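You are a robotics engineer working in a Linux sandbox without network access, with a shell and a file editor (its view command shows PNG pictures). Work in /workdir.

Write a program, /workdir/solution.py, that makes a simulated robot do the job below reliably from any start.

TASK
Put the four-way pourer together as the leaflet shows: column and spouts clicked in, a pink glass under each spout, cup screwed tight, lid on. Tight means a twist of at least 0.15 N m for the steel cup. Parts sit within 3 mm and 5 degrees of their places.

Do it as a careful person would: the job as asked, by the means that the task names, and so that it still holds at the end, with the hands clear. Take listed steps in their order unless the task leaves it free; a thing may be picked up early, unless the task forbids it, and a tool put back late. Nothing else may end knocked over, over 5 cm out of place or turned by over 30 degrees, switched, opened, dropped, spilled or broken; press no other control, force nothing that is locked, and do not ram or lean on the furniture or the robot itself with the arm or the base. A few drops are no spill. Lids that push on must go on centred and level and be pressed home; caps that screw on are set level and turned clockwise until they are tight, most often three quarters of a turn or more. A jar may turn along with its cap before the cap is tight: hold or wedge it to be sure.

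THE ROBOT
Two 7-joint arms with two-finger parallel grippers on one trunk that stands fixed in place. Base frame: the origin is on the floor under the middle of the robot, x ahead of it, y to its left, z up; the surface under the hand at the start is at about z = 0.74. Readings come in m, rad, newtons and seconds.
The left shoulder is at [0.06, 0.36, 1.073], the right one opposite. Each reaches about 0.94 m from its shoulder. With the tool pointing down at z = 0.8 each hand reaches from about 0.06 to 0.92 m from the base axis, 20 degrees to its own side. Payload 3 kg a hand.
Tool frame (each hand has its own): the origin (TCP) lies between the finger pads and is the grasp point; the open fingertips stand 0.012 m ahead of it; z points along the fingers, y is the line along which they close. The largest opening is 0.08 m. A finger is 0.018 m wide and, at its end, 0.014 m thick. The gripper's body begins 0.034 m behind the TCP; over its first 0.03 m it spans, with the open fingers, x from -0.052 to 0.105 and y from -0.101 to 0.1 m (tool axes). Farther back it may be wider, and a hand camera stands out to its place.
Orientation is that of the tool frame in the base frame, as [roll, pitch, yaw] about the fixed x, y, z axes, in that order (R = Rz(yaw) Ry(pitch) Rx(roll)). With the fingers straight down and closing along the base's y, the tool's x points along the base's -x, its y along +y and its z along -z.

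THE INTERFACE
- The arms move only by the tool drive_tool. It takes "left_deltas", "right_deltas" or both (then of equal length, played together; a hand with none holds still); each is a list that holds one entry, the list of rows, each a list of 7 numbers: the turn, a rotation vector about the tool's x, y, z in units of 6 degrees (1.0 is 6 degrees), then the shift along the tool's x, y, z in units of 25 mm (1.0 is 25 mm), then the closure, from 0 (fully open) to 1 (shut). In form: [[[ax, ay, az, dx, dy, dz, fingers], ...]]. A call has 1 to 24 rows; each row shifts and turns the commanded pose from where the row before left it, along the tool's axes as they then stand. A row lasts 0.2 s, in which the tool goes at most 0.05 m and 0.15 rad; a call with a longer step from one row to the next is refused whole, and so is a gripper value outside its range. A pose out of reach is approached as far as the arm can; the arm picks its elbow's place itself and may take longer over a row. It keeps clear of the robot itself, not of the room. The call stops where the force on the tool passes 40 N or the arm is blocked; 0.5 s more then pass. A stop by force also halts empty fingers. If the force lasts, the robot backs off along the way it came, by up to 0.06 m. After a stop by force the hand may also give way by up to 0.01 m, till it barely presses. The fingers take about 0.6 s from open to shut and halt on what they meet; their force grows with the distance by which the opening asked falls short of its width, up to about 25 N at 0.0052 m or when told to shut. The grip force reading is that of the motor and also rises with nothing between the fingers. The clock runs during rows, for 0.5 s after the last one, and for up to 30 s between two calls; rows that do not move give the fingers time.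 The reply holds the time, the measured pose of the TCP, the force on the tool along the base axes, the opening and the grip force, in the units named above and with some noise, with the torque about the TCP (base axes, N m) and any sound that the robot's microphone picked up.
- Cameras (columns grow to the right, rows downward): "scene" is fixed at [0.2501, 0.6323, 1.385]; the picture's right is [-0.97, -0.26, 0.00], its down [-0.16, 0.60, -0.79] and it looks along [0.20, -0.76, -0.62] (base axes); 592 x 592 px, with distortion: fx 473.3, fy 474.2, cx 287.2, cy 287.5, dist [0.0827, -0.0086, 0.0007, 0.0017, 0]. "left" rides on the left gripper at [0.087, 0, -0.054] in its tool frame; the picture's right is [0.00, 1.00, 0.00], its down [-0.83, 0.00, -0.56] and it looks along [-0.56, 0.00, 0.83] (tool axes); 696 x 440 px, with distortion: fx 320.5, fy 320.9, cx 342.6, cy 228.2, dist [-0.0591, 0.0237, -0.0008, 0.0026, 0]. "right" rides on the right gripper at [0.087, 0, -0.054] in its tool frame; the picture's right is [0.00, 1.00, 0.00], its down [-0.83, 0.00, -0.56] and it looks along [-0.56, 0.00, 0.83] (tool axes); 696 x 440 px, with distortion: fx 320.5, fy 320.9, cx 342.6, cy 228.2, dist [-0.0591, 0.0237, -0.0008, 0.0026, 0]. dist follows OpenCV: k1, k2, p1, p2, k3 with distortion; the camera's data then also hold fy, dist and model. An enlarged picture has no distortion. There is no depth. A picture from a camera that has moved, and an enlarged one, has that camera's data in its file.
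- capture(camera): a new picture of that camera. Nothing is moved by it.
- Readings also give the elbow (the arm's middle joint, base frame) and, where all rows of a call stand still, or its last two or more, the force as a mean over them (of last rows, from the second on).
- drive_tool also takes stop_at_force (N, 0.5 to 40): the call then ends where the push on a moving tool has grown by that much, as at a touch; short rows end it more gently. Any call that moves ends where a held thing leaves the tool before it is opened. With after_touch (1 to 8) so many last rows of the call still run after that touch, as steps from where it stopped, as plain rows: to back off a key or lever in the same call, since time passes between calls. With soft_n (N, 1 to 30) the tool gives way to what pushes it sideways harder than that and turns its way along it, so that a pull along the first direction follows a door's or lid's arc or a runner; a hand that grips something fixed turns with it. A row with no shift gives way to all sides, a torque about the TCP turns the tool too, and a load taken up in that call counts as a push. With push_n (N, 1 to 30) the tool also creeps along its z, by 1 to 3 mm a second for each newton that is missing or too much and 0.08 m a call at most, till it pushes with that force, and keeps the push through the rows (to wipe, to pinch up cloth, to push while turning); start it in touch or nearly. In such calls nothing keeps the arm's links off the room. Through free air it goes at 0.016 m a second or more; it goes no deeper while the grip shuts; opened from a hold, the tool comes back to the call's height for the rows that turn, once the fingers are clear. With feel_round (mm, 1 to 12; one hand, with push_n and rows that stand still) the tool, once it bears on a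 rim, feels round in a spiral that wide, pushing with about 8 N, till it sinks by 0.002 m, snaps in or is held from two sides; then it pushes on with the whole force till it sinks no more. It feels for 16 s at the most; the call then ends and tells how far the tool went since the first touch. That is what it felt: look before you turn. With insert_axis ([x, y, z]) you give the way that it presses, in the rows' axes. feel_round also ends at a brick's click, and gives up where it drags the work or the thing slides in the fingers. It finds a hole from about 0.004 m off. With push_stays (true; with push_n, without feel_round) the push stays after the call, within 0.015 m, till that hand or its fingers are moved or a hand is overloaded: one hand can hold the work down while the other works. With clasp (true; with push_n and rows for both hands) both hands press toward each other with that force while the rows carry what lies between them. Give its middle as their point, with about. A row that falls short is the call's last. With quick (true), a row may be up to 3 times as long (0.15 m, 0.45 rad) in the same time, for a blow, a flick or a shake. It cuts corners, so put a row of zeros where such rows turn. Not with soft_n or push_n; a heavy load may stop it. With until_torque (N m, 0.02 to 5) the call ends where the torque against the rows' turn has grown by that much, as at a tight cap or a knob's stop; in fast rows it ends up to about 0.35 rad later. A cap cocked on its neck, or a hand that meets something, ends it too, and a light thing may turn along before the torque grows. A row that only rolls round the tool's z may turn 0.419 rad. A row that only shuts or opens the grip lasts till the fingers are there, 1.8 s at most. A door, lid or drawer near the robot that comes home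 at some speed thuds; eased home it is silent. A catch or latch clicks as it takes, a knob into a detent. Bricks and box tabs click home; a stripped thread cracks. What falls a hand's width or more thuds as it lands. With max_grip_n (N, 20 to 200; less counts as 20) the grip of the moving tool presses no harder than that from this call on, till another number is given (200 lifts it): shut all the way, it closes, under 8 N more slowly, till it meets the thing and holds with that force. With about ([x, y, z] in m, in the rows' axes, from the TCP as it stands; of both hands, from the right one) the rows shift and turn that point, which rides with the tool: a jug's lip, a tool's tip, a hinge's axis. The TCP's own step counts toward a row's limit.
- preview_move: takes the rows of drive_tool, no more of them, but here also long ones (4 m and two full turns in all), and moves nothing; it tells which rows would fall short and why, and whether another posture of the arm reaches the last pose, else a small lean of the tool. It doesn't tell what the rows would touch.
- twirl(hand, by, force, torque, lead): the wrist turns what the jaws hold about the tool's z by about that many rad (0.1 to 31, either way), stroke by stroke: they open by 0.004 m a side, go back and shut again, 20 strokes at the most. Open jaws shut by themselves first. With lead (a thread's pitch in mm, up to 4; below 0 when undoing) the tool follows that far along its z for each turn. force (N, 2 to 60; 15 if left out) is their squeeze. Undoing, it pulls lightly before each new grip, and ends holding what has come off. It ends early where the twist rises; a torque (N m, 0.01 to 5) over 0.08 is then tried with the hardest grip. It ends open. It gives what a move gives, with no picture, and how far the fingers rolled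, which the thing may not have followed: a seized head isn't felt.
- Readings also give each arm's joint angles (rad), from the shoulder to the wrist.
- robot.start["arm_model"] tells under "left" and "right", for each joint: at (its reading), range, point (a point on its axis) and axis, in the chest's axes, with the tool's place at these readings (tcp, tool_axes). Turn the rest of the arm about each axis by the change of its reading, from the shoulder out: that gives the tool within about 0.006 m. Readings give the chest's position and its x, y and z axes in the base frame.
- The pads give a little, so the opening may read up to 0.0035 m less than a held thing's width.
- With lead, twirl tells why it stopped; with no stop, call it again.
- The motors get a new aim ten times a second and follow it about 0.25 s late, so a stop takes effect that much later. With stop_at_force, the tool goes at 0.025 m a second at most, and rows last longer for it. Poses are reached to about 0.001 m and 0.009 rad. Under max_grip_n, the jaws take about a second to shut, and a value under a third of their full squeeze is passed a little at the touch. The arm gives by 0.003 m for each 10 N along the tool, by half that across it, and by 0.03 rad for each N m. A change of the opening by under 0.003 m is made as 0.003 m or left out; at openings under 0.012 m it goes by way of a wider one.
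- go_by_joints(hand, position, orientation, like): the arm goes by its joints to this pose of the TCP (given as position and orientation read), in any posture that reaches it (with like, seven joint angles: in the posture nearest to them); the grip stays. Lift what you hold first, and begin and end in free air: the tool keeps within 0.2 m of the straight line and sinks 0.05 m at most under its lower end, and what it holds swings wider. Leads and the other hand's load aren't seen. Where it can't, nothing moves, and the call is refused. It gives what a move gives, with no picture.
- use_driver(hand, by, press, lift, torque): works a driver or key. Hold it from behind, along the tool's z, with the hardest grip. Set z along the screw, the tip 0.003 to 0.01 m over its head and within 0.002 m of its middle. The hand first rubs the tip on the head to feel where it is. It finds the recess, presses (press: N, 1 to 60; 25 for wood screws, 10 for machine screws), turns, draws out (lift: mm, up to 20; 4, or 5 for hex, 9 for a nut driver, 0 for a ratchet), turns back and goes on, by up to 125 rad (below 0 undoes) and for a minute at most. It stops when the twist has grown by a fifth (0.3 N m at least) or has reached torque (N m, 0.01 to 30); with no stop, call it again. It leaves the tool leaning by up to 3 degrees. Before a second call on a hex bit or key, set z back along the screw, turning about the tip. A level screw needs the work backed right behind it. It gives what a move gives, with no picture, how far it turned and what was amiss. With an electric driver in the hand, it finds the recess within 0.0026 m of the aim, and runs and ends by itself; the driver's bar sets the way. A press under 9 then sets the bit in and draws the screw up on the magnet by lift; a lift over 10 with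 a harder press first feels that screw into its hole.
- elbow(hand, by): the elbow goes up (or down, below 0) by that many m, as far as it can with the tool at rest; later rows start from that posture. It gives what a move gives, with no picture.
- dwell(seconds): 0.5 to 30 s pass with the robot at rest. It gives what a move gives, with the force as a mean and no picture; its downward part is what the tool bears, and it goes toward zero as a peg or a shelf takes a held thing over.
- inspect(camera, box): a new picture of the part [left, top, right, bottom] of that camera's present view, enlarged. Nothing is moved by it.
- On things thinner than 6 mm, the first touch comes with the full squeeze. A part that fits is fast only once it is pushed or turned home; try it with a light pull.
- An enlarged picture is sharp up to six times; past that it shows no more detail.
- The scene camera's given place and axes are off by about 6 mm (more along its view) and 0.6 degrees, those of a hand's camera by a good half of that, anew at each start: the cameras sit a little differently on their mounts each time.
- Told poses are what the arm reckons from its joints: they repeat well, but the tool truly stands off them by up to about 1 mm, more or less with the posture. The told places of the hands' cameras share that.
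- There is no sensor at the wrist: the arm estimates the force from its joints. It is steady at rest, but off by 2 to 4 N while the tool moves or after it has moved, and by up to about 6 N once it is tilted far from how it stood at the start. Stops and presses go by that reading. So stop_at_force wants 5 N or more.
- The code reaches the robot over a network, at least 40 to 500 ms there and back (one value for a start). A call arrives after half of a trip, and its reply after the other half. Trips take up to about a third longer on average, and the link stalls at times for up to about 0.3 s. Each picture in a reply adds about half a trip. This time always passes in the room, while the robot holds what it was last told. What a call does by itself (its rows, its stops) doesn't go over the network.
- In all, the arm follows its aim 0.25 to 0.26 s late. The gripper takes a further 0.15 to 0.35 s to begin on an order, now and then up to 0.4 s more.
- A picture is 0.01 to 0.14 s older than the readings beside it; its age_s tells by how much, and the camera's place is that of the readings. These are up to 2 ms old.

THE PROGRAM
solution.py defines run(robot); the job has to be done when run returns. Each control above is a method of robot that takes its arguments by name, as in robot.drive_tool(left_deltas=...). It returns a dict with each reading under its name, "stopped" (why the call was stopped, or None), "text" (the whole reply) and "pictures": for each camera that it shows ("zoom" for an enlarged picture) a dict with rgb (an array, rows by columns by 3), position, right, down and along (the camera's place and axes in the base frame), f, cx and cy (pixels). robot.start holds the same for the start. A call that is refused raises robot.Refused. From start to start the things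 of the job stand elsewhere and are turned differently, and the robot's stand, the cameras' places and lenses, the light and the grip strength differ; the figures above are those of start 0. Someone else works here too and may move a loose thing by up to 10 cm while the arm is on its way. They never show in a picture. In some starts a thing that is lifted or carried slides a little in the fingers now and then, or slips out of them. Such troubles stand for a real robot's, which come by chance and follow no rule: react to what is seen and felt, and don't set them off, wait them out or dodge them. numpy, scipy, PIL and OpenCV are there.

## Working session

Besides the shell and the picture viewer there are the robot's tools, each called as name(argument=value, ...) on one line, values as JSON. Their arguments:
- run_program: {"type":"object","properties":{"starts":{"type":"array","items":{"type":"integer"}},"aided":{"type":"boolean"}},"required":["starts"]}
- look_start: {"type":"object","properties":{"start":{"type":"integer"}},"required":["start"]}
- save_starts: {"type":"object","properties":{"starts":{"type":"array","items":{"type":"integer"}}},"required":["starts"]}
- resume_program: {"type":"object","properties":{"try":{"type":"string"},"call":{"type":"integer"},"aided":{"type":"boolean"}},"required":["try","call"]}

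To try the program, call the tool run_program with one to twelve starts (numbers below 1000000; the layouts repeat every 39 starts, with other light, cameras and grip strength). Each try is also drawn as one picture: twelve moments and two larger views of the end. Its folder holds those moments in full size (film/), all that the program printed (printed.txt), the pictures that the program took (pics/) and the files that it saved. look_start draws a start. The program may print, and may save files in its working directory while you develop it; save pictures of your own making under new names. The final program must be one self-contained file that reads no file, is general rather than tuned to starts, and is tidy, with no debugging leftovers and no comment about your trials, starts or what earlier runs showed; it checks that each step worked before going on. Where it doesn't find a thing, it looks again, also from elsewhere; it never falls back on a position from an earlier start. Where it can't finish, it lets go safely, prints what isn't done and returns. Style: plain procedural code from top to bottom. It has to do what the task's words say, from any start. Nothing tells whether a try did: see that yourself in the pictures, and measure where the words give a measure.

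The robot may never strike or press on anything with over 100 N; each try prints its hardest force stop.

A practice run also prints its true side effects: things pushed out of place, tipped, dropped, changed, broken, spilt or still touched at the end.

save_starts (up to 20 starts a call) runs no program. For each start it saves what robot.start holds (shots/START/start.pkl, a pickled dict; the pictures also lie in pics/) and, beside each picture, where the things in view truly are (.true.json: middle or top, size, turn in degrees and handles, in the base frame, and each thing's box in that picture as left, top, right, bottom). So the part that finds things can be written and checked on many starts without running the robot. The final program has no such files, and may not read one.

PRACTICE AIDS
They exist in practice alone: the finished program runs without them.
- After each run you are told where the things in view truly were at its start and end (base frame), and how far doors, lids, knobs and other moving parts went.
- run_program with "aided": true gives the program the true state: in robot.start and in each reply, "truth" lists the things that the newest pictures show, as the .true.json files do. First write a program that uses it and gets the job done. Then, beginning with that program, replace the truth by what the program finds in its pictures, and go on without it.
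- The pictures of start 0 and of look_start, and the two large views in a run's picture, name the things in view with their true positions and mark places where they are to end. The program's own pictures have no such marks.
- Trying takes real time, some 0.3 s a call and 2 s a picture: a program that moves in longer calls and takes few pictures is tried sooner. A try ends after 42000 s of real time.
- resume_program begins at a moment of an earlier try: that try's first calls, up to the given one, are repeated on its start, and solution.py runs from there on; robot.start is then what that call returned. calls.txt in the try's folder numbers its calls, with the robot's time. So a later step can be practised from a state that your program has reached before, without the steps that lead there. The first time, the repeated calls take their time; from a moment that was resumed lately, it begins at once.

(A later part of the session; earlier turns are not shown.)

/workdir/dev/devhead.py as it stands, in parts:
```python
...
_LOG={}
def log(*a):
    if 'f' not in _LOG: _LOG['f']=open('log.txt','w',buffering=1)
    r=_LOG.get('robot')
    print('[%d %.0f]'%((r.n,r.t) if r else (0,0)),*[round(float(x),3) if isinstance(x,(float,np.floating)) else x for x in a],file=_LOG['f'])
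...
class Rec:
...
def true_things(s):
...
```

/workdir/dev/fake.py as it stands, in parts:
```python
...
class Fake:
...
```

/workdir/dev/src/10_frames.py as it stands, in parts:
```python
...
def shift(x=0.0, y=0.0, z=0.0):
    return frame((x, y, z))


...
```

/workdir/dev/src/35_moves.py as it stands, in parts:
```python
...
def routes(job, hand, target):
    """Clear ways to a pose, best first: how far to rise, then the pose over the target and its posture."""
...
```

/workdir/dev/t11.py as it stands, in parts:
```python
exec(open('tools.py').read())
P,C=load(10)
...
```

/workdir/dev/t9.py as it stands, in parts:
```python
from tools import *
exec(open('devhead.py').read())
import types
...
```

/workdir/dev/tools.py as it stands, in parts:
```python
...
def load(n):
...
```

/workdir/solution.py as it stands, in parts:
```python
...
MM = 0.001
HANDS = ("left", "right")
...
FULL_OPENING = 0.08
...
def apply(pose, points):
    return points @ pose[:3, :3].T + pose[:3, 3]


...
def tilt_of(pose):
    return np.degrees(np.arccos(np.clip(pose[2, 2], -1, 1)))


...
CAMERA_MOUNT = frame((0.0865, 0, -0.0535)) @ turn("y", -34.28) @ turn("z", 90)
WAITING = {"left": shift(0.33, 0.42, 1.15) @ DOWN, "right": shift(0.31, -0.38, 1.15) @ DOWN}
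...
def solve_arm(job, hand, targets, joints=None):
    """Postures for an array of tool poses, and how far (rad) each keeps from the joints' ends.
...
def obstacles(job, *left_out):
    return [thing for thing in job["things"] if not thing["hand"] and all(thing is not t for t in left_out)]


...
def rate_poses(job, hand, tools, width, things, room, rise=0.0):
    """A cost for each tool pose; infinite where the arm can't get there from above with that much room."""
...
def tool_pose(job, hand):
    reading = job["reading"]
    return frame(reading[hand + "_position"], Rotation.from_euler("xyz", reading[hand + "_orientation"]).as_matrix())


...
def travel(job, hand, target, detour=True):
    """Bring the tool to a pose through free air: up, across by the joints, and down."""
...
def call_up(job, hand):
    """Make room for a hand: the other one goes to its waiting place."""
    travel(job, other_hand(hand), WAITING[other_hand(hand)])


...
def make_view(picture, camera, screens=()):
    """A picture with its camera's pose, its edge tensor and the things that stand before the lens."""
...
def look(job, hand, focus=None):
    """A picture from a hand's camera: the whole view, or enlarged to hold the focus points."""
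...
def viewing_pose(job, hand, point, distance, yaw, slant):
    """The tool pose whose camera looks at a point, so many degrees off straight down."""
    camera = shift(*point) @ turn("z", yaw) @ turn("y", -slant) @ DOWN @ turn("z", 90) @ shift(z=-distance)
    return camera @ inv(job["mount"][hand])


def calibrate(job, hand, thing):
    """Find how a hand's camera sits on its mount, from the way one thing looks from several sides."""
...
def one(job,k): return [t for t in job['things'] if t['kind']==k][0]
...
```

View /workdir/dev/m.png

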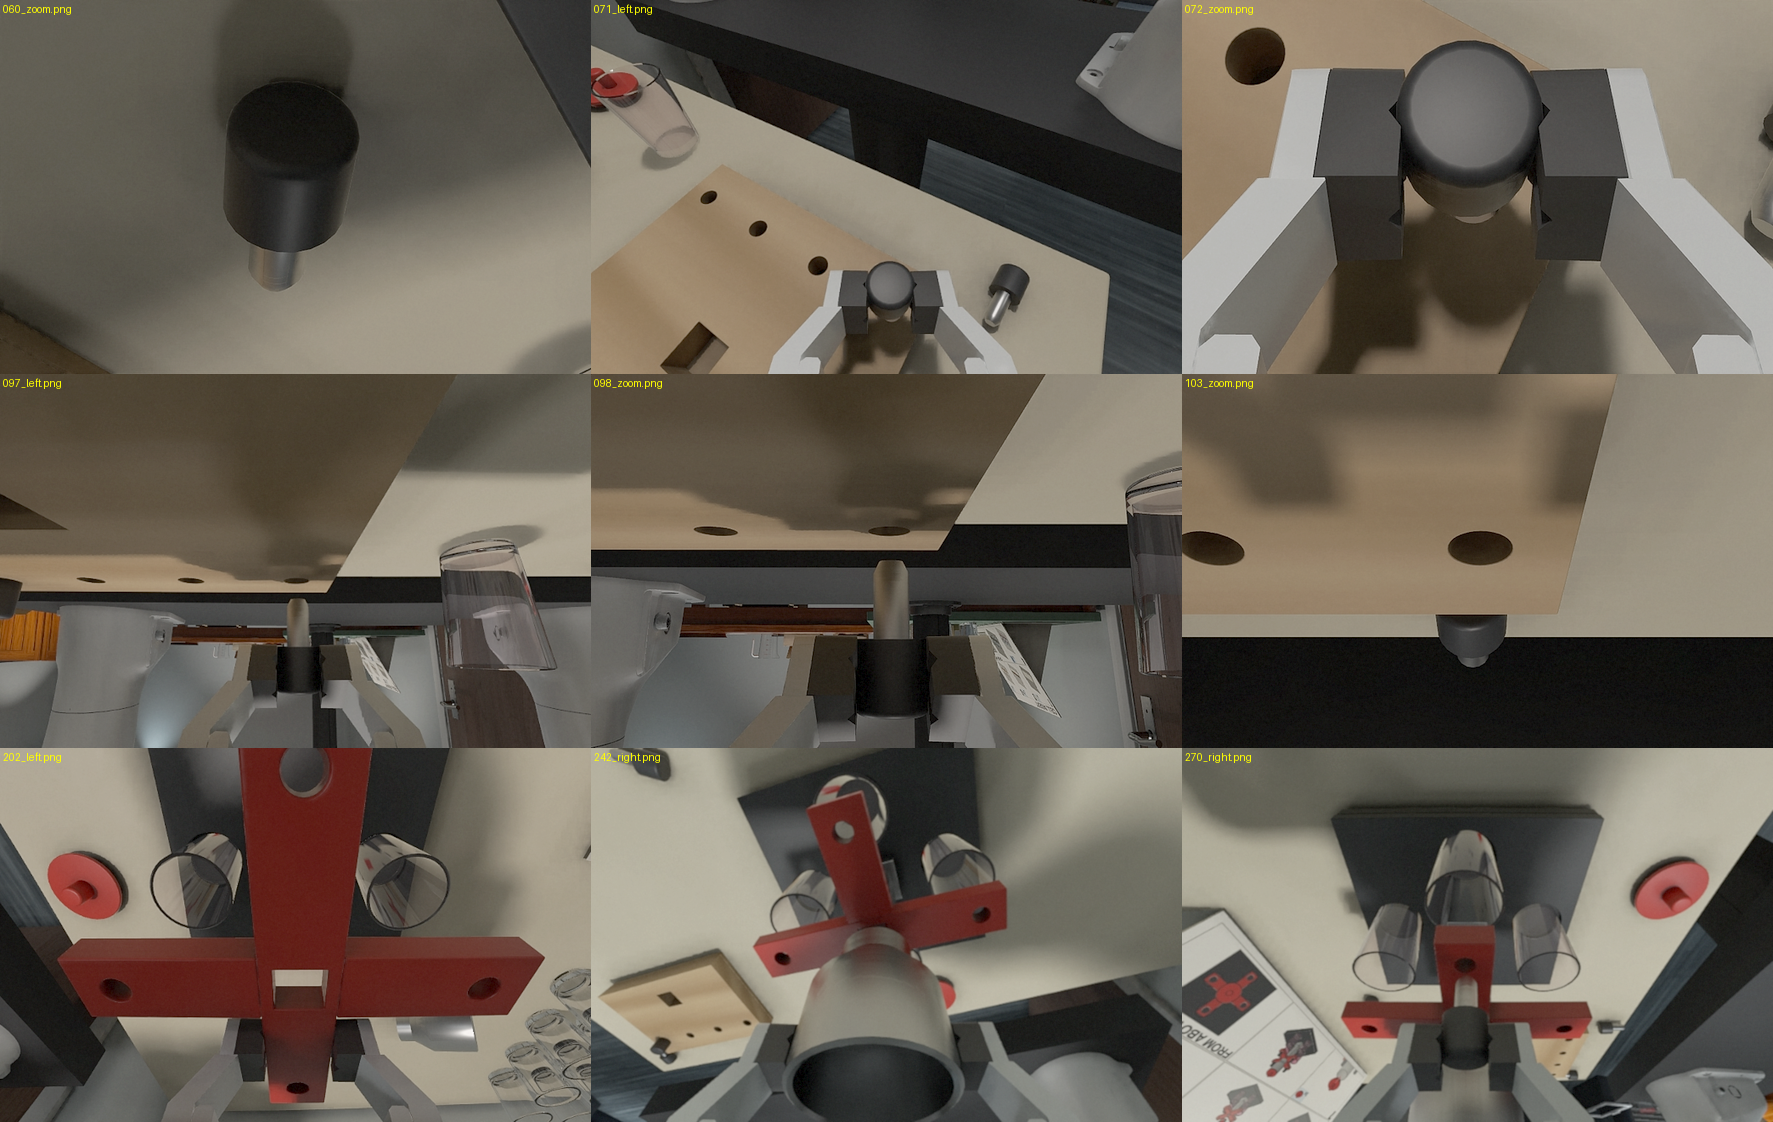

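```bash
cd /workdir/dev; cat > exp2.py <<'EOF'

def go_and_look(job, point, distance, slants):
    choices = []
    for hand in HANDS:
        tools = np.array([viewing_pose(job, hand, point, distance, yaw, slant)
                          for slant in slants for yaw in range(0, 360, 30)])
        costs = rate_poses(job, hand, tools, FULL_OPENING, obstacles(job), 30 * MM) + np.repeat(slants, 12) / 30
        costs += abs(point[1] - WAITING[hand][1, 3])
        choices.append((costs.min(), hand, tools[costs.argmin()]))
    cost, hand, tool = min(choices)
    log('view',point,hand,cost,tilt_of(tool@job['mount'][hand]))
    call_up(job, hand); travel(job, hand, tool)
    return look(job, hand)
def which(robot):
    import glob
    d=[]
    for s in range(39):
        r=pickle.load(open('/workdir/dev/startpos.pkl','rb'))[s]
        d.append(norm(np.r_[robot.start['left_position'],robot.start['right_position']]-r))
    import os
    return int(os.getcwd().split('start')[-1])
def run(robot):
    robot=Rec(robot); import os; s=int(os.getcwd().split('start')[-1])
    job=dict(robot=robot,reading=robot.start,things=[],closure={h:0. for h in HANDS},mount={h:CAMERA_MOUNT for h in HANDS},optics={h:make_view(robot.start['pictures'][h],None) for h in HANDS})
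    job['aim']={h:tool_pose(job,h) for h in HANDS}; job['waiting']={h:solve_arm(job,h,WAITING[h][None])[0] for h in HANDS}
    for h,pts in (('left',[(0.5,0.2),(0.68,0.03)]),('right',[(0.5,-0.3),(0.68,-0.2)])):
        call_up(job,h)
        for p in pts:
            travel(job,h,viewing_pose(job,h,(*p,.74),0.52,0,12)); look(job,h)
    job['things']=[t for t in true_things(s) if t['kind'] in('table','leaflet','rack','foot')]
    calibrate(job,'right',one(job,'foot')); calibrate(job,'left',one(job,'rack'))
    pickle.dump(job['mount'],open('mount.pkl','wb'))
    for x,y in [(-.21,.29),(.05,.29),(.05,0),(-.21,0),(-.21,-.27),(.08,-.27)]:
        go_and_look(job,apply(one(job,'table')['pose'],np.array([x,y,0])),0.37,(0,12,24,36))
EOF
cat src/*.py devhead.py exp2.py > ../solution.py
cat > t10.py <<'EOF'
exec(open('tools.py').read())
exec(open('devhead.py').read()); exec(open('exp2.py').read())
from fake import Fake
fit=lambda form,guess,*a,**k:(guess,.9)
for s in range(39):
    os.makedirs(f'/tmp/start{s}',exist_ok=True); os.chdir(f'/tmp/start{s}'); _LOG.clear()
    try: run(Fake(s,globals()))
    except Exception as e: print(s,repr(e))
    print(s,[l.split(']')[-1].strip()[:20] for l in open('log.txt') if 'view' in l or 'detour' in l])
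EOF
time python3 t10.py
```

```text
0 RuntimeError('the left arm finds no clear way')
0 ['detour']
1 RuntimeError('the left arm finds no clear way')
1 ['detour']
2 RuntimeError('the left arm finds no clear way')
2 ['detour']
3 RuntimeError('the left arm finds no clear way')
3 ['detour']
4 RuntimeError('the left arm finds no clear way')
4 ['detour']
5 RuntimeError('the left arm finds no clear way')
5 ['detour']
6 RuntimeError('the left arm finds no clear way')
6 ['detour']
7 RuntimeError('the left arm finds no clear way')
7 ['detour']
8 RuntimeError('the left arm finds no clear way')
8 ['detour']
9 RuntimeError('the left arm finds no clear way')
9 ['detour']
10 RuntimeError('the left arm finds no clear way')
10 ['detour']
11 RuntimeError('the left arm finds no clear way')
11 ['detour']
12 RuntimeError('the left arm finds no clear way')
12 ['detour']
13 RuntimeError('the left arm finds no clear way')
13 ['detour']
14 RuntimeError('the left arm finds no clear way')
14 ['detour']
15 RuntimeError('the left arm finds no clear way')
15 ['detour']
16 RuntimeError('the left arm finds no clear way')
16 ['detour']
17 RuntimeError('the left arm finds no clear way')
17 ['detour']
18 RuntimeError('the left arm finds no clear way')
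18 ['detour']
19 RuntimeError('the left arm finds no clear way')
19 ['detour']
20 RuntimeError('the left arm finds no clear way')
20 ['detour']
21 RuntimeError('the left arm finds no clear way')
21 ['detour']
22 RuntimeError('the left arm finds no clear way')
22 ['detour']
23 RuntimeError('the left arm finds no clear way')
23 ['detour']
24 RuntimeError('the left arm finds no clear way')
24 ['detour']
25 RuntimeError('the left arm finds no clear way')
25 ['detour']
26 RuntimeError('the left arm finds no clear way')
26 ['detour']
27 RuntimeError('the left arm finds no clear way')
27 ['detour']
28 RuntimeError('the left arm finds no clear way')
28 ['detour']
29 RuntimeError('the left arm finds no clear way')
29 ['detour']
30 RuntimeError('the left arm finds no clear way')
30 ['detour']
31 RuntimeError('the left arm finds no clear way')
31 ['detour']
32 RuntimeError('the left arm finds no clear way')
32 ['detour']
33 RuntimeError('the left arm finds no clear way')
33 ['detour']
34 RuntimeError('the left arm finds no clear way')
34 ['detour']
35 RuntimeError('the left arm finds no clear way')
35 ['detour']
36 RuntimeError('the left arm finds no clear way')
36 ['detour']
37 RuntimeError('the left arm finds no clear way')
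37 ['detour']
38 RuntimeError('the left arm finds no clear way')
38 ['detour']
real	0m12.145s
user	0m11.660s
sys	0m0.501s
```

```bash
cd /workdir/dev; cat > t12.py <<'EOF'
exec(open('tools.py').read())
from fake import Fake
r=Fake(3,globals()); job=dict(robot=r,reading=r.start,things=[],mount={h:CAMERA_MOUNT for h in HANDS})
for h,pts in (('left',[(0.5,0.2),(0.66,0.03),(0.62,0.05)]),('right',[(0.5,-0.3),(0.66,-0.2)])):
  for p in pts:
    for d,s in((.52,12),(.48,12),(.5,20),(.5,25)):
        T=viewing_pose(job,h,(*p,.74),d,0,s); q,sp=solve_arm(job,h,T[None]); print(h,p,d,s,T[:3,3],q[0],sp)
EOF
python3 t12.py
```

```text
left (0.5, 0.2) 0.52 12 [0.45 0.2  1.17] [ 0.15 -0.19  0.16  1.99  0.15  1.71  0.29] [1.04]
left (0.5, 0.2) 0.48 12 [0.46 0.2  1.13] [ 0.15 -0.16  0.16  2.06  0.14  1.61  0.28] [0.98]
left (0.5, 0.2) 0.5 20 [0.4  0.2  1.14] [ 0.16 -0.43  0.2   2.3   0.16  1.51  0.3 ] [0.74]
left (0.5, 0.2) 0.5 25 [0.37 0.2  1.13] [ 0.18 -0.59  0.22  2.46  0.18  1.42  0.31] [0.58]
left (0.66, 0.03) 0.52 12 [0.61 0.03 1.17] [0.37 0.62 0.19 0.9  0.09 1.96 0.56] [0.28]
left (0.66, 0.03) 0.48 12 [0.62 0.03 1.13] [0.35 0.61 0.2  1.02 0.08 1.86 0.54] [0.4]
left (0.66, 0.03) 0.5 20 [0.56 0.03 1.14] [0.32 0.28 0.26 1.51 0.07 1.57 0.57] [0.89]
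left (0.66, 0.03) 0.5 25 [0.53 0.03 1.13] [0.31 0.13 0.29 1.75 0.06 1.41 0.59] [1.13]
left (0.62, 0.05) 0.52 12 [0.57 0.05 1.17] [0.31 0.39 0.22 1.27 0.11 1.83 0.54] [0.65]
left (0.62, 0.05) 0.48 12 [0.58 0.05 1.13] [0.31 0.41 0.22 1.34 0.11 1.74 0.52] [0.72]
left (0.62, 0.05) 0.5 20 [0.52 0.05 1.14] [0.29 0.12 0.27 1.72 0.1  1.52 0.55] [1.1]
left (0.62, 0.05) 0.5 25 [0.49 0.05 1.13] [ 0.3  -0.02  0.3   1.92  0.1   1.37  0.57] [1.11]
right (0.5, -0.3) 0.52 12 [ 0.45 -0.3   1.17] [ 0.05 -0.26  0.07  2.06  0.06  1.72  0.11] [0.98]
right (0.5, -0.3) 0.48 12 [ 0.46 -0.3   1.13] [ 0.05 -0.22  0.07  2.13  0.06  1.62  0.11] [0.91]
right (0.5, -0.3) 0.5 20 [ 0.4  -0.3   1.14] [ 0.05 -0.51  0.08  2.37  0.07  1.53  0.11] [0.67]
right (0.5, -0.3) 0.5 25 [ 0.37 -0.3   1.13] [ 0.06 -0.68  0.09  2.53  0.08  1.46  0.11] [0.51]
right (0.66, -0.2) 0.52 12 [ 0.61 -0.2   1.17] [0.15 0.32 0.11 1.35 0.07 1.84 0.27] [0.73]
right (0.66, -0.2) 0.48 12 [ 0.62 -0.2   1.13] [0.15 0.34 0.11 1.42 0.06 1.75 0.26] [0.8]
right (0.66, -0.2) 0.5 20 [ 0.56 -0.2   1.14] [0.15 0.04 0.14 1.81 0.06 1.53 0.28] [1.19]
right (0.66, -0.2) 0.5 25 [ 0.53 -0.2   1.13] [ 0.15 -0.11  0.16  2.02  0.07  1.38  0.28] [1.01]
```

```bash
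cd /workdir/dev; cat /tmp/start3/log.txt; cat >> t12.py <<'EOF'
job['aim']={h:tool_pose(job,h) for h in HANDS}; job['waiting']={h:solve_arm(job,h,WAITING[h][None])[0] for h in HANDS}
print(job['waiting'])
for h in HANDS:
    lifts = np.array([shift(z=z) for z in np.arange(0, 0.29, 0.04)])
    print(solve_arm(job,h,WAITING[h][None]), len(routes(job,h,WAITING[h])))
EOF
python3 t12.py | tail -4
```

```text
[3 0] detour
right (0.66, -0.2) 0.5 25 [ 0.53 -0.2   1.13] [ 0.15 -0.11  0.16  2.02  0.07  1.38  0.28] [1.01]
{'left': array([[-0.1 , -0.93, -0.08,  2.64, -0.07,  1.43, -0.14]]), 'right': array([[-0.05, -1.02, -0.02,  2.68, -0.02,  1.48, -0.06]])}
(array([[-0.1 , -0.93, -0.08,  2.64, -0.07,  1.43, -0.14]]), array([0.4])) 1
(array([[-0.05, -1.02, -0.02,  2.68, -0.02,  1.48, -0.06]]), array([0.36])) 1
```

```bash
cd /workdir/dev; cat > t12.py <<'EOF'
exec(open('tools.py').read())
from fake import Fake
log=print
r=Fake(3,globals()); job=dict(robot=r,reading=r.start,things=[],mount={h:CAMERA_MOUNT for h in HANDS},closure={h:0. for h in HANDS})
job['aim']={h:tool_pose(job,h) for h in HANDS}; job['waiting']={h:solve_arm(job,h,WAITING[h][None])[0] for h in HANDS}
h='left';call_up(job,h);travel(job,h,viewing_pose(job,h,(.5,.2,.74),0.52,0,12))
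T=viewing_pose(job,h,(.68,.03,.74),0.52,0,12); print(solve_arm(job,h,T[None]))
EOF
python3 t12.py | tail -4
```

```text
(array([[0.4 , 0.8 , 0.16, 0.62, 0.09, 2.1 , 0.56]]), array([-1.]))
```

```bash
cd /workdir/dev; sed -i 's/(0.68,0.03)/(0.66,0.05)/; s/(0.68,-0.2)/(0.68,-0.22)/; s/0.52,0,12/0.5,0,15/' exp2.py; cat src/*.py devhead.py exp2.py > ../solution.py; sed -i 's/\[:20\]/[:12]/' t10.py; time python3 t10.py
```

```text
0 NameError("name 'one' is not defined")
0 ['detour']
1 NameError("name 'one' is not defined")
1 ['detour']
2 NameError("name 'one' is not defined")
2 ['detour']
3 NameError("name 'one' is not defined")
3 ['detour']
4 NameError("name 'one' is not defined")
4 ['detour']
5 NameError("name 'one' is not defined")
5 ['detour']
6 NameError("name 'one' is not defined")
6 ['detour']
7 NameError("name 'one' is not defined")
7 ['detour']
8 NameError("name 'one' is not defined")
8 ['detour']
9 NameError("name 'one' is not defined")
9 ['detour']
10 NameError("name 'one' is not defined")
10 ['detour']
11 NameError("name 'one' is not defined")
11 ['detour']
12 NameError("name 'one' is not defined")
12 ['detour']
13 NameError("name 'one' is not defined")
13 ['detour']
14 NameError("name 'one' is not defined")
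14 ['detour']
15 NameError("name 'one' is not defined")
15 ['detour']
16 NameError("name 'one' is not defined")
16 ['detour']
17 NameError("name 'one' is not defined")
17 ['detour']
18 NameError("name 'one' is not defined")
18 ['detour']
19 NameError("name 'one' is not defined")
19 ['detour']
20 NameError("name 'one' is not defined")
20 ['detour']
21 NameError("name 'one' is not defined")
21 ['detour']
22 NameError("name 'one' is not defined")
22 ['detour']
23 NameError("name 'one' is not defined")
23 ['detour']
24 NameError("name 'one' is not defined")
24 ['detour']
25 NameError("name 'one' is not defined")
25 ['detour']
26 NameError("name 'one' is not defined")
26 ['detour']
27 NameError("name 'one' is not defined")
27 ['detour']
28 NameError("name 'one' is not defined")
28 ['detour']
29 NameError("name 'one' is not defined")
29 ['detour']
30 NameError("name 'one' is not defined")
30 ['detour']
31 NameError("name 'one' is not defined")
31 ['detour']
32 NameError("name 'one' is not defined")
32 ['detour']
33 NameError("name 'one' is not defined")
33 ['detour']
34 NameError("name 'one' is not defined")
34 ['detour']
35 NameError("name 'one' is not defined")
35 ['detour']
36 NameError("name 'one' is not defined")
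36 ['detour']
37 NameError("name 'one' is not defined")
37 ['detour']
38 NameError("name 'one' is not defined")
38 ['detour']
real	0m17.451s
user	0m16.814s
sys	0m0.674s
```

```bash
cd /workdir/dev; echo "def one(job,k): return [t for t in job['things'] if t['kind']==k][0]" >> devhead.py; cat src/*.py devhead.py exp2.py > ../solution.py; cat /tmp/start3/log.txt;  sed -i 's/range(39)/(0,3,7,15,16)/' t10.py; python3 t10.py; cat /tmp/start16/log.txt | grep -v cal
```

```text
[3 0] detour
0 ['left 0.713 1', 'left 0.767 1', 'right 0.649 ', 'right 0.615 ', 'right 0.45 1', 'right 0.509 ']
3 ['left 0.69 18', 'left 0.709 1', 'right 0.715 ', 'right 0.639 ', 'right 0.417 ', 'right 0.464 ']
7 ['left 0.628 1', 'left 0.765 1', 'right 0.808 ', 'right 0.777 ', 'right 0.395 ', 'right 0.487 ']
15 ['left 0.702 1', 'left 0.825 1', 'right 0.675 ', 'right 0.594 ', 'right 0.42 1', 'right 0.528 ']
16 ['left 0.643 1', 'left 0.767 1', 'right 0.733 ', 'right 0.666 ', 'right 0.377 ', 'right 0.481 ']
[20 0] mount right [0. 0. 0.] [0. 0. 0.] 0.0 0.0
[31 0] mount left [0. 0. 0.] [0. 0. 0.] 0.0 0.0
[31 0] view [0.47 0.16 0.74] left 0.643 180.0
[33 0] view [0.73 0.16 0.74] left 0.767 180.0
[35 0] view [ 0.73 -0.13  0.74] right 0.733 180.0
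[38 0] view [ 0.47 -0.13  0.74] right 0.666 180.0
[40 0] view [ 0.47 -0.4   0.74] right 0.377 180.0
[42 0] view [ 0.76 -0.4   0.74] right 0.481 180.0
```

run_program(starts=[0,1,2,4,5,7,8,11,14,15,16,38], aided=true)

```text
start 0: the program ran to its end; ended at 69 s after 47 calls; force stops 0; side effects: none; picture: runs/011_start0/film.png
truly, at the start (base frame, m): pourer foot middle [0.584, -0.07, 0.761], turned 15.0 degrees; red cross piece middle [0.607, 0.174, 0.746], turned -151.0 degrees; pink shot glass middle [0.326, -0.118, 0.772], turned -65.0 degrees; pink shot glass middle [0.386, -0.28, 0.772], turned -47.0 degrees; pink shot glass middle [0.47, -0.305, 0.772], turned 6.0 degrees; pink shot glass middle [0.336, -0.441, 0.772], turned -22.0 degrees; red lid middle [0.557, -0.433, 0.754], turned -83.0 degrees; square column middle [0.443, 0.086, 0.801], turned -90.0 degrees; spout middle [0.391, -0.04, 0.749], turned 118.0 degrees; spout middle [0.328, 0.033, 0.749], turned 118.0 degrees; spout middle [0.33, -0.194, 0.749], turned 174.0 degrees; spout middle [0.436, 0.186, 0.749], turned 92.0 degrees; steel cup middle [0.554, -0.294, 0.768], turned 119.0 degrees
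truly, at the end (base frame, m): pourer foot middle [0.584, -0.07, 0.761], turned 15.0 degrees; red cross piece middle [0.607, 0.174, 0.746], turned -151.0 degrees; pink shot glass middle [0.326, -0.118, 0.772], turned -65.0 degrees; pink shot glass middle [0.386, -0.28, 0.772], turned -47.0 degrees; pink shot glass middle [0.47, -0.305, 0.772], turned 6.0 degrees; pink shot glass middle [0.336, -0.441, 0.772], turned -22.0 degrees; red lid middle [0.557, -0.433, 0.754], turned -83.0 degrees; square column middle [0.443, 0.086, 0.801], turned -90.0 degrees; spout middle [0.391, -0.04, 0.749], turned 118.0 degrees; spout middle [0.328, 0.033, 0.749], turned 118.0 degrees; spout middle [0.33, -0.194, 0.749], turned 174.0 degrees; spout middle [0.436, 0.186, 0.749], turned 92.0 degrees; steel cup middle [0.554, -0.294, 0.768], turned 119.0 degrees; shot glass middle [0.803, -0.416, 0.772], turned 127.0 degrees; shot glass middle [0.803, -0.354, 0.772], turned 90.0 degrees; shot glass middle [0.803, -0.478, 0.772], turned 164.0 degrees

start 1: the program ran to its end; ended at 73 s after 45 calls; force stops 0; side effects: none; picture: runs/011_start1/film.png
truly, at the start (base frame, m): pourer foot middle [0.628, -0.13, 0.761], turned -106.0 degrees; red cross piece middle [0.793, 0.116, 0.746], turned -90.0 degrees; pink shot glass middle [0.622, -0.361, 0.772], turned 80.0 degrees; pink shot glass middle [0.831, -0.093, 0.772], turned 127.0 degrees; pink shot glass middle [0.726, -0.463, 0.772], turned 94.0 degrees; pink shot glass middle [0.706, -0.336, 0.772], turned -51.0 degrees; red lid middle [0.587, -0.508, 0.754], turned 16.0 degrees; square column middle [0.643, 0.136, 0.801], turned -90.0 degrees; spout middle [0.695, 0.189, 0.749], turned 68.0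 degrees; spout middle [0.777, -0.011, 0.749], turned -12.0 degrees; spout middle [0.603, 0.282, 0.749], turned 81.0 degrees; spout middle [0.803, 0.256, 0.749], turned -17.0 degrees; steel cup middle [0.862, -0.34, 0.768], turned 178.0 degrees
truly, at the end (base frame, m): pourer foot middle [0.628, -0.13, 0.761], turned -106.0 degrees; red cross piece middle [0.793, 0.116, 0.746], turned -90.0 degrees; pink shot glass middle [0.622, -0.361, 0.772], turned 80.0 degrees; pink shot glass middle [0.831, -0.093, 0.772], turned 127.0 degrees; pink shot glass middle [0.726, -0.463, 0.772], turned 94.0 degrees; pink shot glass middle [0.706, -0.336, 0.772], turned -51.0 degrees; red lid middle [0.587, -0.508, 0.754], turned 16.0 degrees; square column middle [0.643, 0.136, 0.801], turned -90.0 degrees; spout middle [0.695, 0.189, 0.749], turned 68.0 degrees; spout middle [0.777, -0.011, 0.749], turned -12.0 degrees; spout middle [0.603, 0.282, 0.749], turned 81.0 degrees; spout middle [0.803, 0.256, 0.749], turned -17.0 degrees; steel cup middle [0.862, -0.34, 0.768], turned 178.0 degrees; shot glass middle [1.003, -0.366, 0.772], turned 127.0 degrees; shot glass middle [1.003, -0.428, 0.772], turned 164.0 degrees; shot glass middle [1.003, -0.304, 0.772], turned 90.0 degrees

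start 2: the program ran to its end; ended at 82 s after 47 calls; force stops 0; side effects: none; picture: runs/011_start2/film.png
truly, at the start (base frame, m): pourer foot middle [0.591, -0.078, 0.761], turned -88.0 degrees; red cross piece middle [0.62, 0.28, 0.746], turned -81.0 degrees; pink shot glass middle [0.442, -0.046, 0.772], turned -167.0 degrees; pink shot glass middle [0.414, -0.356, 0.772], turned -42.0 degrees; pink shot glass middle [0.593, -0.445, 0.772], turned -128.0 degrees; pink shot glass middle [0.531, -0.367, 0.772], turned 92.0 degrees; red lid middle [0.721, -0.265, 0.754], turned 20.0 degrees; square column middle [0.493, 0.186, 0.801], turned -90.0 degrees; spout middle [0.469, 0.331, 0.749], turned 62.0 degrees; spout middle [0.615, 0.126, 0.749], turned -158.0 degrees; spout middle [0.349, -0.151, 0.749], turned 154.0 degrees; spout middle [0.407, 0.031, 0.749], turned -165.0 degrees; steel cup middle [0.585, -0.268, 0.768], turned 175.0 degrees; pourer leaflet middle [0.84, 0.061, 0.873], turned -85.0 degrees
truly, at the end (base frame, m): pourer foot middle [0.591, -0.078, 0.761], turned -88.0 degrees; red cross piece middle [0.62, 0.28, 0.746], turned -81.0 degrees; pink shot glass middle [0.442, -0.046, 0.772], turned -167.0 degrees; pink shot glass middle [0.414, -0.356, 0.772], turned -42.0 degrees; pink shot glass middle [0.593, -0.445, 0.772], turned -128.0 degrees; pink shot glass middle [0.531, -0.367, 0.772], turned 92.0 degrees; red lid middle [0.721, -0.265, 0.754], turned 20.0 degrees; square column middle [0.493, 0.186, 0.801], turned -90.0 degrees; spout middle [0.469, 0.331, 0.749], turned 62.0 degrees; spout middle [0.615, 0.126, 0.749], turned -158.0 degrees; spout middle [0.349, -0.151, 0.749], turned 154.0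 degrees; spout middle [0.407, 0.031, 0.749], turned -165.0 degrees; steel cup middle [0.585, -0.268, 0.768], turned 175.0 degrees; shot glass middle [0.853, -0.316, 0.772], turned 127.0 degrees; shot glass middle [0.853, -0.254, 0.772], turned 90.0 degrees; shot glass middle [0.853, -0.378, 0.772], turned 164.0 degrees

start 4: the program ran to its end; ended at 74 s after 48 calls; force stops 0; side effects: none; picture: runs/011_start4/film.png
truly, at the start (base frame, m): pourer foot middle [0.45, -0.146, 0.761], turned 152.0 degrees; red cross piece middle [0.643, 0.095, 0.746], turned -96.0 degrees; pink shot glass middle [0.371, -0.366, 0.772], turned 166.0 degrees; pink shot glass middle [0.313, -0.471, 0.772], turned 81.0 degrees; pink shot glass middle [0.551, -0.453, 0.772], turned 179.0 degrees; pink shot glass middle [0.504, -0.355, 0.772], turned -51.0 degrees; red lid middle [0.711, -0.319, 0.754], turned 2.0 degrees; square column middle [0.443, 0.136, 0.801], turned -90.0 degrees; spout middle [0.311, 0.019, 0.749], turned -147.0 degrees; spout middle [0.53, 0.21, 0.749], turned -123.0 degrees; spout middle [0.376, 0.008, 0.749], turned 85.0 degrees; spout middle [0.614, -0.06, 0.749], turned 47.0 degrees; steel cup middle [0.618, -0.29, 0.768], turned -87.0 degrees; pourer leaflet middle [0.857, 0.007, 0.873], turned -94.0 degrees
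truly, at the end (base frame, m): pourer foot middle [0.45, -0.146, 0.761], turned 152.0 degrees; red cross piece middle [0.643, 0.095, 0.746], turned -96.0 degrees; pink shot glass middle [0.371, -0.366, 0.772], turned 166.0 degrees; pink shot glass middle [0.313, -0.471, 0.772], turned 81.0 degrees; pink shot glass middle [0.551, -0.453, 0.772], turned 179.0 degrees; pink shot glass middle [0.504, -0.355, 0.772], turned -51.0 degrees; red lid middle [0.711, -0.319, 0.754], turned 2.0 degrees; square column middle [0.443, 0.136, 0.801], turned -90.0 degrees; spout middle [0.311, 0.019, 0.749], turned -147.0 degrees; spout middle [0.53, 0.21, 0.749], turned -123.0 degrees; spout middle [0.376, 0.008, 0.749], turned 85.0 degrees; spout middle [0.614, -0.06, 0.749], turned 47.0 degrees; steel cup middle [0.618, -0.29, 0.768], turned -87.0 degrees; shot glass middle [0.803, -0.366, 0.772], turned 127.0 degrees; shot glass middle [0.803, -0.304, 0.772], turned 90.0 degrees; shot glass middle [0.803, -0.428, 0.772], turned 164.0 degrees

start 5: the program ran to its end; ended at 66 s after 47 calls; force stops 0; side effects: none; picture: runs/011_start5/film.png
truly, at the start (base frame, m): pourer foot middle [0.395, -0.122, 0.761], turned 176.0 degrees; red cross piece middle [0.572, 0.171, 0.746], turned 58.0 degrees; pink shot glass middle [0.39, 0.015, 0.772], turned -90.0 degrees; pink shot glass middle [0.34, -0.285, 0.772], turned -32.0 degrees; pink shot glass middle [0.609, -0.405, 0.772], turned -4.0 degrees; pink shot glass middle [0.646, -0.238, 0.772], turned -105.0 degrees; red lid middle [0.442, -0.387, 0.754], turned 113.0 degrees; square column middle [0.443, 0.186, 0.801], turned -90.0 degrees; spout middle [0.301, 0.168, 0.749], turned 88.0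 degrees; spout middle [0.536, -0.038, 0.749], turned -147.0 degrees; spout middle [0.444, 0.325, 0.749], turned 100.0 degrees; spout middle [0.348, 0.073, 0.749], turned -67.0 degrees; steel cup middle [0.609, -0.133, 0.768], turned -88.0 degrees; pourer leaflet middle [0.824, 0.118, 0.873], turned -79.0 degrees; shot glass middle [0.803, -0.254, 0.772], turned 90.0 degrees
truly, at the end (base frame, m): pourer foot middle [0.395, -0.122, 0.761], turned 176.0 degrees; red cross piece middle [0.572, 0.171, 0.746], turned 58.0 degrees; pink shot glass middle [0.39, 0.015, 0.772], turned -90.0 degrees; pink shot glass middle [0.34, -0.285, 0.772], turned -32.0 degrees; pink shot glass middle [0.609, -0.405, 0.772], turned -4.0 degrees; pink shot glass middle [0.646, -0.238, 0.772], turned -105.0 degrees; red lid middle [0.442, -0.387, 0.754], turned 113.0 degrees; square column middle [0.443, 0.186, 0.801], turned -90.0 degrees; spout middle [0.301, 0.168, 0.749], turned 88.0 degrees; spout middle [0.444, 0.325, 0.749], turned 100.0 degrees; spout middle [0.348, 0.073, 0.749], turned -67.0 degrees; steel cup middle [0.609, -0.133, 0.768], turned -88.0 degrees; shot glass middle [0.803, -0.316, 0.772], turned 127.0 degrees; shot glass middle [0.803, -0.254, 0.772], turned 90.0 degrees; shot glass middle [0.803, -0.378, 0.772], turned 164.0 degrees; shot glass middle [0.865, -0.316, 0.772], turned -85.0 degrees

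start 7: the program ran to its end; ended at 86 s after 47 calls; force stops 0; side effects: none; picture: runs/011_start7/film.png
truly, at the start (base frame, m): pourer foot middle [0.672, -0.171, 0.761], turned 89.0 degrees; red cross piece middle [0.758, 0.236, 0.746], turned -167.0 degrees; pink shot glass middle [0.512, -0.148, 0.772], turned 159.0 degrees; pink shot glass middle [0.513, -0.409, 0.772], turned 30.0 degrees; pink shot glass middle [0.488, 0.007, 0.772], turned 160.0 degrees; pink shot glass middle [0.819, -0.148, 0.772], turned -72.0 degrees; red lid middle [0.839, -0.345, 0.754], turned 167.0 degrees; square column middle [0.593, 0.186, 0.801], turned -90.0 degrees; spout middle [0.788, 0.099, 0.749], turned 148.0 degrees; spout middle [0.673, 0.082, 0.749], turned -144.0 degrees; spout middle [0.49, 0.285, 0.749], turned 37.0 degrees; spout middle [0.728, 0.007, 0.749], turned -13.0 degrees; steel cup middle [0.75, -0.386, 0.768], turned -86.0 degrees; pourer leaflet middle [0.984, 0.008, 0.873], turned -92.0 degrees
truly, at the end (base frame, m): pourer foot middle [0.672, -0.171, 0.761], turned 89.0 degrees; red cross piece middle [0.758, 0.236, 0.746], turned -167.0 degrees; pink shot glass middle [0.512, -0.148, 0.772], turned 159.0 degrees; pink shot glass middle [0.513, -0.409, 0.772], turned 30.0 degrees; pink shot glass middle [0.488, 0.007, 0.772], turned 160.0 degrees; pink shot glass middle [0.819, -0.148, 0.772], turned -72.0 degrees; red lid middle [0.839, -0.345, 0.754], turned 167.0 degrees; square column middle [0.593, 0.186, 0.801], turned -90.0 degrees; spout middle [0.788, 0.099, 0.749], turned 148.0 degrees; spout middle [0.673, 0.082, 0.749], turned -144.0 degrees; spout middle [0.49, 0.285, 0.749], turned 37.0 degrees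; spout middle [0.728, 0.007, 0.749], turned -13.0 degrees; steel cup middle [0.75, -0.386, 0.768], turned -86.0 degrees; shot glass middle [0.953, -0.316, 0.772], turned 127.0 degrees; shot glass middle [0.953, -0.378, 0.772], turned 164.0 degrees; shot glass middle [0.953, -0.254, 0.772], turned 90.0 degrees

start 8: the program ran to its end; ended at 70 s after 49 calls; force stops 0; side effects: none; picture: runs/011_start8/film.png
truly, at the start (base frame, m): pourer foot middle [0.531, -0.08, 0.761], turned -86.0 degrees; red cross piece middle [0.523, 0.212, 0.746], turned -8.0 degrees; pink shot glass middle [0.335, -0.14, 0.772], turned -78.0 degrees; pink shot glass middle [0.366, -0.413, 0.772], turned -12.0 degrees; pink shot glass middle [0.284, -0.431, 0.772], turned 143.0 degrees; pink shot glass middle [0.298, -0.216, 0.772], turned -156.0 degrees; red lid middle [0.516, -0.43, 0.754], turned 65.0 degrees; square column middle [0.393, 0.186, 0.801], turned -90.0 degrees; spout middle [0.272, 0.288, 0.749], turned -175.0 degrees; spout middle [0.39, -0.034, 0.749], turned 145.0 degrees; spout middle [0.323, 0.293, 0.749], turned -160.0 degrees; spout middle [0.303, -0.059, 0.749], turned -116.0 degrees; steel cup middle [0.512, -0.276, 0.768], turned -161.0 degrees; pourer leaflet middle [0.792, 0.117, 0.873], turned -89.0 degrees; shot glass middle [0.753, -0.254, 0.772], turned 90.0 degrees; shot glass middle [0.815, -0.254, 0.772], turned -122.0 degrees
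truly, at the end (base frame, m): pourer foot middle [0.531, -0.08, 0.761], turned -86.0 degrees; red cross piece middle [0.523, 0.212, 0.746], turned -8.0 degrees; pink shot glass middle [0.335, -0.14, 0.772], turned -78.0 degrees; pink shot glass middle [0.366, -0.413, 0.772], turned -12.0 degrees; pink shot glass middle [0.284, -0.431, 0.772], turned 143.0 degrees; pink shot glass middle [0.298, -0.216, 0.772], turned -156.0 degrees; red lid middle [0.516, -0.43, 0.754], turned 65.0 degrees; square column middle [0.393, 0.186, 0.801], turned -90.0 degrees; spout middle [0.272, 0.288, 0.749], turned -175.0 degrees; spout middle [0.39, -0.034, 0.749], turned 145.0 degrees; spout middle [0.323, 0.293, 0.749], turned -160.0 degrees; spout middle [0.303, -0.059, 0.749], turned -116.0 degrees; steel cup middle [0.512, -0.276, 0.768], turned -161.0 degrees; shot glass middle [0.753, -0.316, 0.772], turned 127.0 degrees; shot glass middle [0.753, -0.254, 0.772], turned 90.0 degrees; shot glass middle [0.753, -0.378, 0.772], turned 164.0 degrees

start 11: the program ran to its end; ended at 72 s after 46 calls; force stops 0; side effects: none; picture: runs/011_start11/film.png
truly, at the start (base frame, m): pourer foot middle [0.49, -0.063, 0.761], turned -55.0 degrees; red cross piece middle [0.602, 0.254, 0.746], turned -91.0 degrees; pink shot glass middle [0.369, -0.237, 0.772], turned 114.0 degrees; pink shot glass middle [0.568, -0.268, 0.772], turned 44.0 degrees; pink shot glass middle [0.677, -0.239, 0.772], turned -145.0 degrees; pink shot glass middle [0.481, -0.24, 0.772], turned -168.0 degrees; red lid middle [0.712, -0.349, 0.754], turned -131.0 degrees; square column middle [0.443, 0.186, 0.801], turned -90.0 degrees; spout middle [0.429, 0.316, 0.749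], turned 96.0 degrees; spout middle [0.501, 0.166, 0.749], turned 80.0 degrees; spout middle [0.317, 0.254, 0.749], turned 165.0 degrees; spout middle [0.321, 0.08, 0.749], turned 95.0 degrees; steel cup middle [0.456, -0.442, 0.768], turned -83.0 degrees; pourer leaflet middle [0.832, 0.085, 0.873], turned -97.0 degrees; shot glass middle [0.803, -0.44, 0.772], turned -159.0 degrees; shot glass middle [0.803, -0.378, 0.772], turned 164.0 degrees
truly, at the end (base frame, m): pourer foot middle [0.49, -0.063, 0.761], turned -55.0 degrees; red cross piece middle [0.602, 0.254, 0.746], turned -91.0 degrees; pink shot glass middle [0.369, -0.237, 0.772], turned 114.0 degrees; pink shot glass middle [0.568, -0.268, 0.772], turned 44.0 degrees; pink shot glass middle [0.677, -0.239, 0.772], turned -145.0 degrees; pink shot glass middle [0.481, -0.24, 0.772], turned -168.0 degrees; red lid middle [0.712, -0.349, 0.754], turned -131.0 degrees; square column middle [0.443, 0.186, 0.801], turned -90.0 degrees; spout middle [0.429, 0.316, 0.749], turned 96.0 degrees; spout middle [0.501, 0.166, 0.749], turned 80.0 degrees; spout middle [0.317, 0.254, 0.749], turned 165.0 degrees; steel cup middle [0.456, -0.442, 0.768], turned -83.0 degrees; shot glass middle [0.803, -0.316, 0.772], turned 127.0 degrees; shot glass middle [0.803, -0.254, 0.772], turned 90.0 degrees; shot glass middle [0.803, -0.378, 0.772], turned 164.0 degrees; shot glass middle [0.865, -0.316, 0.772], turned -85.0 degrees

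start 14: the program ran to its end; ended at 77 s after 45 calls; force stops 0; side effects: none; picture: runs/011_start14/film.png
truly, at the start (base frame, m): pourer foot middle [0.393, -0.115, 0.761], turned -129.0 degrees; red cross piece middle [0.582, 0.137, 0.746], turned -94.0 degrees; pink shot glass middle [0.423, -0.513, 0.772], turned 178.0 degrees; pink shot glass middle [0.614, -0.507, 0.772], turned 174.0 degrees; pink shot glass middle [0.628, -0.367, 0.772], turned 34.0 degrees; pink shot glass middle [0.632, -0.158, 0.772], turned -93.0 degrees; red lid middle [0.402, -0.296, 0.754], turned 73.0 degrees; square column middle [0.393, 0.136, 0.801], turned -90.0 degrees; spout middle [0.295, 0.27, 0.749], turned 66.0 degrees; spout middle [0.494, 0.252, 0.749], turned 143.0 degrees; spout middle [0.39, 0.233, 0.749], turned 95.0 degrees; spout middle [0.621, -0.04, 0.749], turned 169.0 degrees; steel cup middle [0.318, -0.421, 0.767], turned -168.0 degrees; pourer leaflet middle [0.785, -0.04, 0.873], turned -88.0 degrees; shot glass middle [0.753, -0.49, 0.772], turned -159.0 degrees; shot glass middle [0.753, -0.428, 0.772], turned 164.0 degrees
truly, at the end (base frame, m): pourer foot middle [0.393, -0.115, 0.761], turned -129.0 degrees; red cross piece middle [0.582, 0.137, 0.746], turned -94.0 degrees; pink shot glass middle [0.423, -0.513, 0.772], turned 178.0 degrees; pink shot glass middle [0.614, -0.507, 0.772], turned 174.0 degrees; pink shot glass middle [0.628, -0.367, 0.772], turned 34.0 degrees; pink shot glass middle [0.632, -0.158, 0.772], turned -93.0 degrees; red lid middle [0.402, -0.296, 0.754], turned 73.0 degrees; square column middle [0.393, 0.136, 0.801], turned -90.0 degrees; spout middle [0.295, 0.27, 0.749],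 turned 66.0 degrees; spout middle [0.494, 0.252, 0.749], turned 143.0 degrees; spout middle [0.39, 0.233, 0.749], turned 95.0 degrees; spout middle [0.621, -0.04, 0.749], turned 169.0 degrees; steel cup middle [0.318, -0.421, 0.767], turned -168.0 degrees; shot glass middle [0.753, -0.366, 0.772], turned 127.0 degrees; shot glass middle [0.753, -0.304, 0.772], turned 90.0 degrees; shot glass middle [0.753, -0.428, 0.772], turned 164.0 degrees

start 15: the program ran to its end; ended at 68 s after 46 calls; force stops 0; side effects: none; picture: runs/011_start15/film.png
truly, at the start (base frame, m): pourer foot middle [0.638, -0.202, 0.761], turned -87.0 degrees; red cross piece middle [0.662, 0.122, 0.746], turned -6.0 degrees; pink shot glass middle [0.386, -0.42, 0.772], turned -20.0 degrees; pink shot glass middle [0.427, -0.22, 0.772], turned -106.0 degrees; pink shot glass middle [0.397, -0.507, 0.772], turned 7.0 degrees; pink shot glass middle [0.54, -0.54, 0.772], turned 111.0 degrees; red lid middle [0.702, -0.39, 0.754], turned -121.0 degrees; square column middle [0.493, 0.086, 0.801], turned -90.0 degrees; spout middle [0.483, -0.134, 0.749], turned 156.0 degrees; spout middle [0.406, -0.084, 0.749], turned -170.0 degrees; spout middle [0.591, -0.071, 0.749], turned -150.0 degrees; spout middle [0.708, -0.052, 0.749], turned -169.0 degrees; steel cup middle [0.638, -0.501, 0.768], turned -80.0 degrees; pourer leaflet middle [0.898, -0.08, 0.873], turned -87.0 degrees
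truly, at the end (base frame, m): pourer foot middle [0.638, -0.202, 0.761], turned -87.0 degrees; red cross piece middle [0.662, 0.122, 0.746], turned -6.0 degrees; pink shot glass middle [0.386, -0.42, 0.772], turned -20.0 degrees; pink shot glass middle [0.427, -0.22, 0.772], turned -106.0 degrees; pink shot glass middle [0.397, -0.507, 0.772], turned 7.0 degrees; pink shot glass middle [0.54, -0.54, 0.772], turned 111.0 degrees; red lid middle [0.702, -0.39, 0.754], turned -121.0 degrees; square column middle [0.493, 0.086, 0.801], turned -90.0 degrees; spout middle [0.483, -0.134, 0.749], turned 156.0 degrees; spout middle [0.406, -0.084, 0.749], turned -170.0 degrees; spout middle [0.591, -0.071, 0.749], turned -150.0 degrees; spout middle [0.708, -0.052, 0.749], turned -169.0 degrees; steel cup middle [0.638, -0.501, 0.768], turned -80.0 degrees; shot glass middle [0.853, -0.416, 0.772], turned 127.0 degrees; shot glass middle [0.853, -0.478, 0.772], turned 164.0 degrees; shot glass middle [0.853, -0.354, 0.772], turned 90.0 degrees

start 16: the program ran to its end; ended at 71 s after 48 calls; force stops 0; side effects: none; picture: runs/011_start16/film.png
truly, at the start (base frame, m): pourer foot middle [0.616, -0.106, 0.761], turned -4.0 degrees; red cross piece middle [0.702, 0.16, 0.746], turned -178.0 degrees; pink shot glass middle [0.61, -0.483, 0.772], turned 126.0 degrees; pink shot glass middle [0.491, -0.443, 0.772], turned -40.0 degrees; pink shot glass middle [0.451, -0.185, 0.772], turned -11.0 degrees; pink shot glass middle [0.547, -0.27, 0.772], turned 13.0 degrees; red lid middle [0.616, -0.387, 0.754], turned -104.0 degrees; square column middle [0.493, 0.136, 0.801], turned -90.0 degrees; spout middle [0.657, 0.031, 0.749],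 turned -151.0 degrees; spout middle [0.374, 0.015, 0.749], turned -140.0 degrees; spout middle [0.458, -0.021, 0.749], turned -147.0 degrees; spout middle [0.405, 0.301, 0.749], turned 134.0 degrees; steel cup middle [0.661, -0.277, 0.768], turned -46.0 degrees
truly, at the end (base frame, m): pourer foot middle [0.616, -0.106, 0.761], turned -4.0 degrees; red cross piece middle [0.702, 0.16, 0.746], turned -178.0 degrees; pink shot glass middle [0.61, -0.483, 0.772], turned 126.0 degrees; pink shot glass middle [0.491, -0.443, 0.772], turned -40.0 degrees; pink shot glass middle [0.451, -0.185, 0.772], turned -11.0 degrees; pink shot glass middle [0.547, -0.27, 0.772], turned 13.0 degrees; red lid middle [0.616, -0.387, 0.754], turned -104.0 degrees; square column middle [0.493, 0.136, 0.801], turned -90.0 degrees; spout middle [0.657, 0.031, 0.749], turned -151.0 degrees; spout middle [0.374, 0.015, 0.749], turned -140.0 degrees; spout middle [0.458, -0.021, 0.749], turned -147.0 degrees; spout middle [0.405, 0.301, 0.749], turned 134.0 degrees; steel cup middle [0.661, -0.277, 0.768], turned -46.0 degrees; shot glass middle [0.853, -0.366, 0.772], turned 127.0 degrees; shot glass middle [0.853, -0.428, 0.772], turned 164.0 degrees; shot glass middle [0.853, -0.304, 0.772], turned 90.0 degrees

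start 38: the program ran to its end; ended at 84 s after 45 calls; force stops 0; side effects: none; picture: runs/011_start38/film.png
truly, at the start (base frame, m): pourer foot middle [0.618, -0.041, 0.761], turned 167.0 degrees; red cross piece middle [0.635, 0.168, 0.746], turned -88.0 degrees; pink shot glass middle [0.566, -0.355, 0.772], turned -77.0 degrees; pink shot glass middle [0.547, -0.263, 0.772], turned 167.0 degrees; pink shot glass middle [0.467, -0.159, 0.772], turned -86.0 degrees; pink shot glass middle [0.438, -0.371, 0.772], turned 143.0 degrees; red lid middle [0.701, -0.233, 0.754], turned -102.0 degrees; square column middle [0.493, 0.186, 0.801], turned -90.0 degrees; spout middle [0.601, 0.311, 0.749], turned 23.0 degrees; spout middle [0.533, 0.193, 0.749], turned -9.0 degrees; spout middle [0.428, 0.117, 0.765], turned -158.0 degrees; spout middle [0.422, 0.322, 0.749], turned 134.0 degrees; steel cup middle [0.66, -0.405, 0.768], turned -93.0 degrees; pourer leaflet middle [0.862, 0.053, 0.873], turned -84.0 degrees
truly, at the end (base frame, m): pourer foot middle [0.618, -0.041, 0.761], turned 167.0 degrees; red cross piece middle [0.635, 0.168, 0.746], turned -88.0 degrees; pink shot glass middle [0.566, -0.355, 0.772], turned -77.0 degrees; pink shot glass middle [0.547, -0.263, 0.772], turned 167.0 degrees; pink shot glass middle [0.467, -0.159, 0.772], turned -86.0 degrees; pink shot glass middle [0.438, -0.371, 0.772], turned 143.0 degrees; red lid middle [0.701, -0.233, 0.754], turned -102.0 degrees; square column middle [0.493, 0.186, 0.801], turned -90.0 degrees; spout middle [0.601, 0.311, 0.749], turned 23.0 degrees; spout middle [0.533, 0.193, 0.749], turned -9.0 degrees; spout middle [0.428, 0.117, 0.765], turned -158.0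 degrees; spout middle [0.422, 0.322, 0.749], turned 134.0 degrees; steel cup middle [0.66, -0.405, 0.768], turned -93.0 degrees; shot glass middle [0.853, -0.316, 0.772], turned 127.0 degrees; shot glass middle [0.853, -0.254, 0.772], turned 90.0 degrees; shot glass middle [0.853, -0.378, 0.772], turned 164.0 degrees
```

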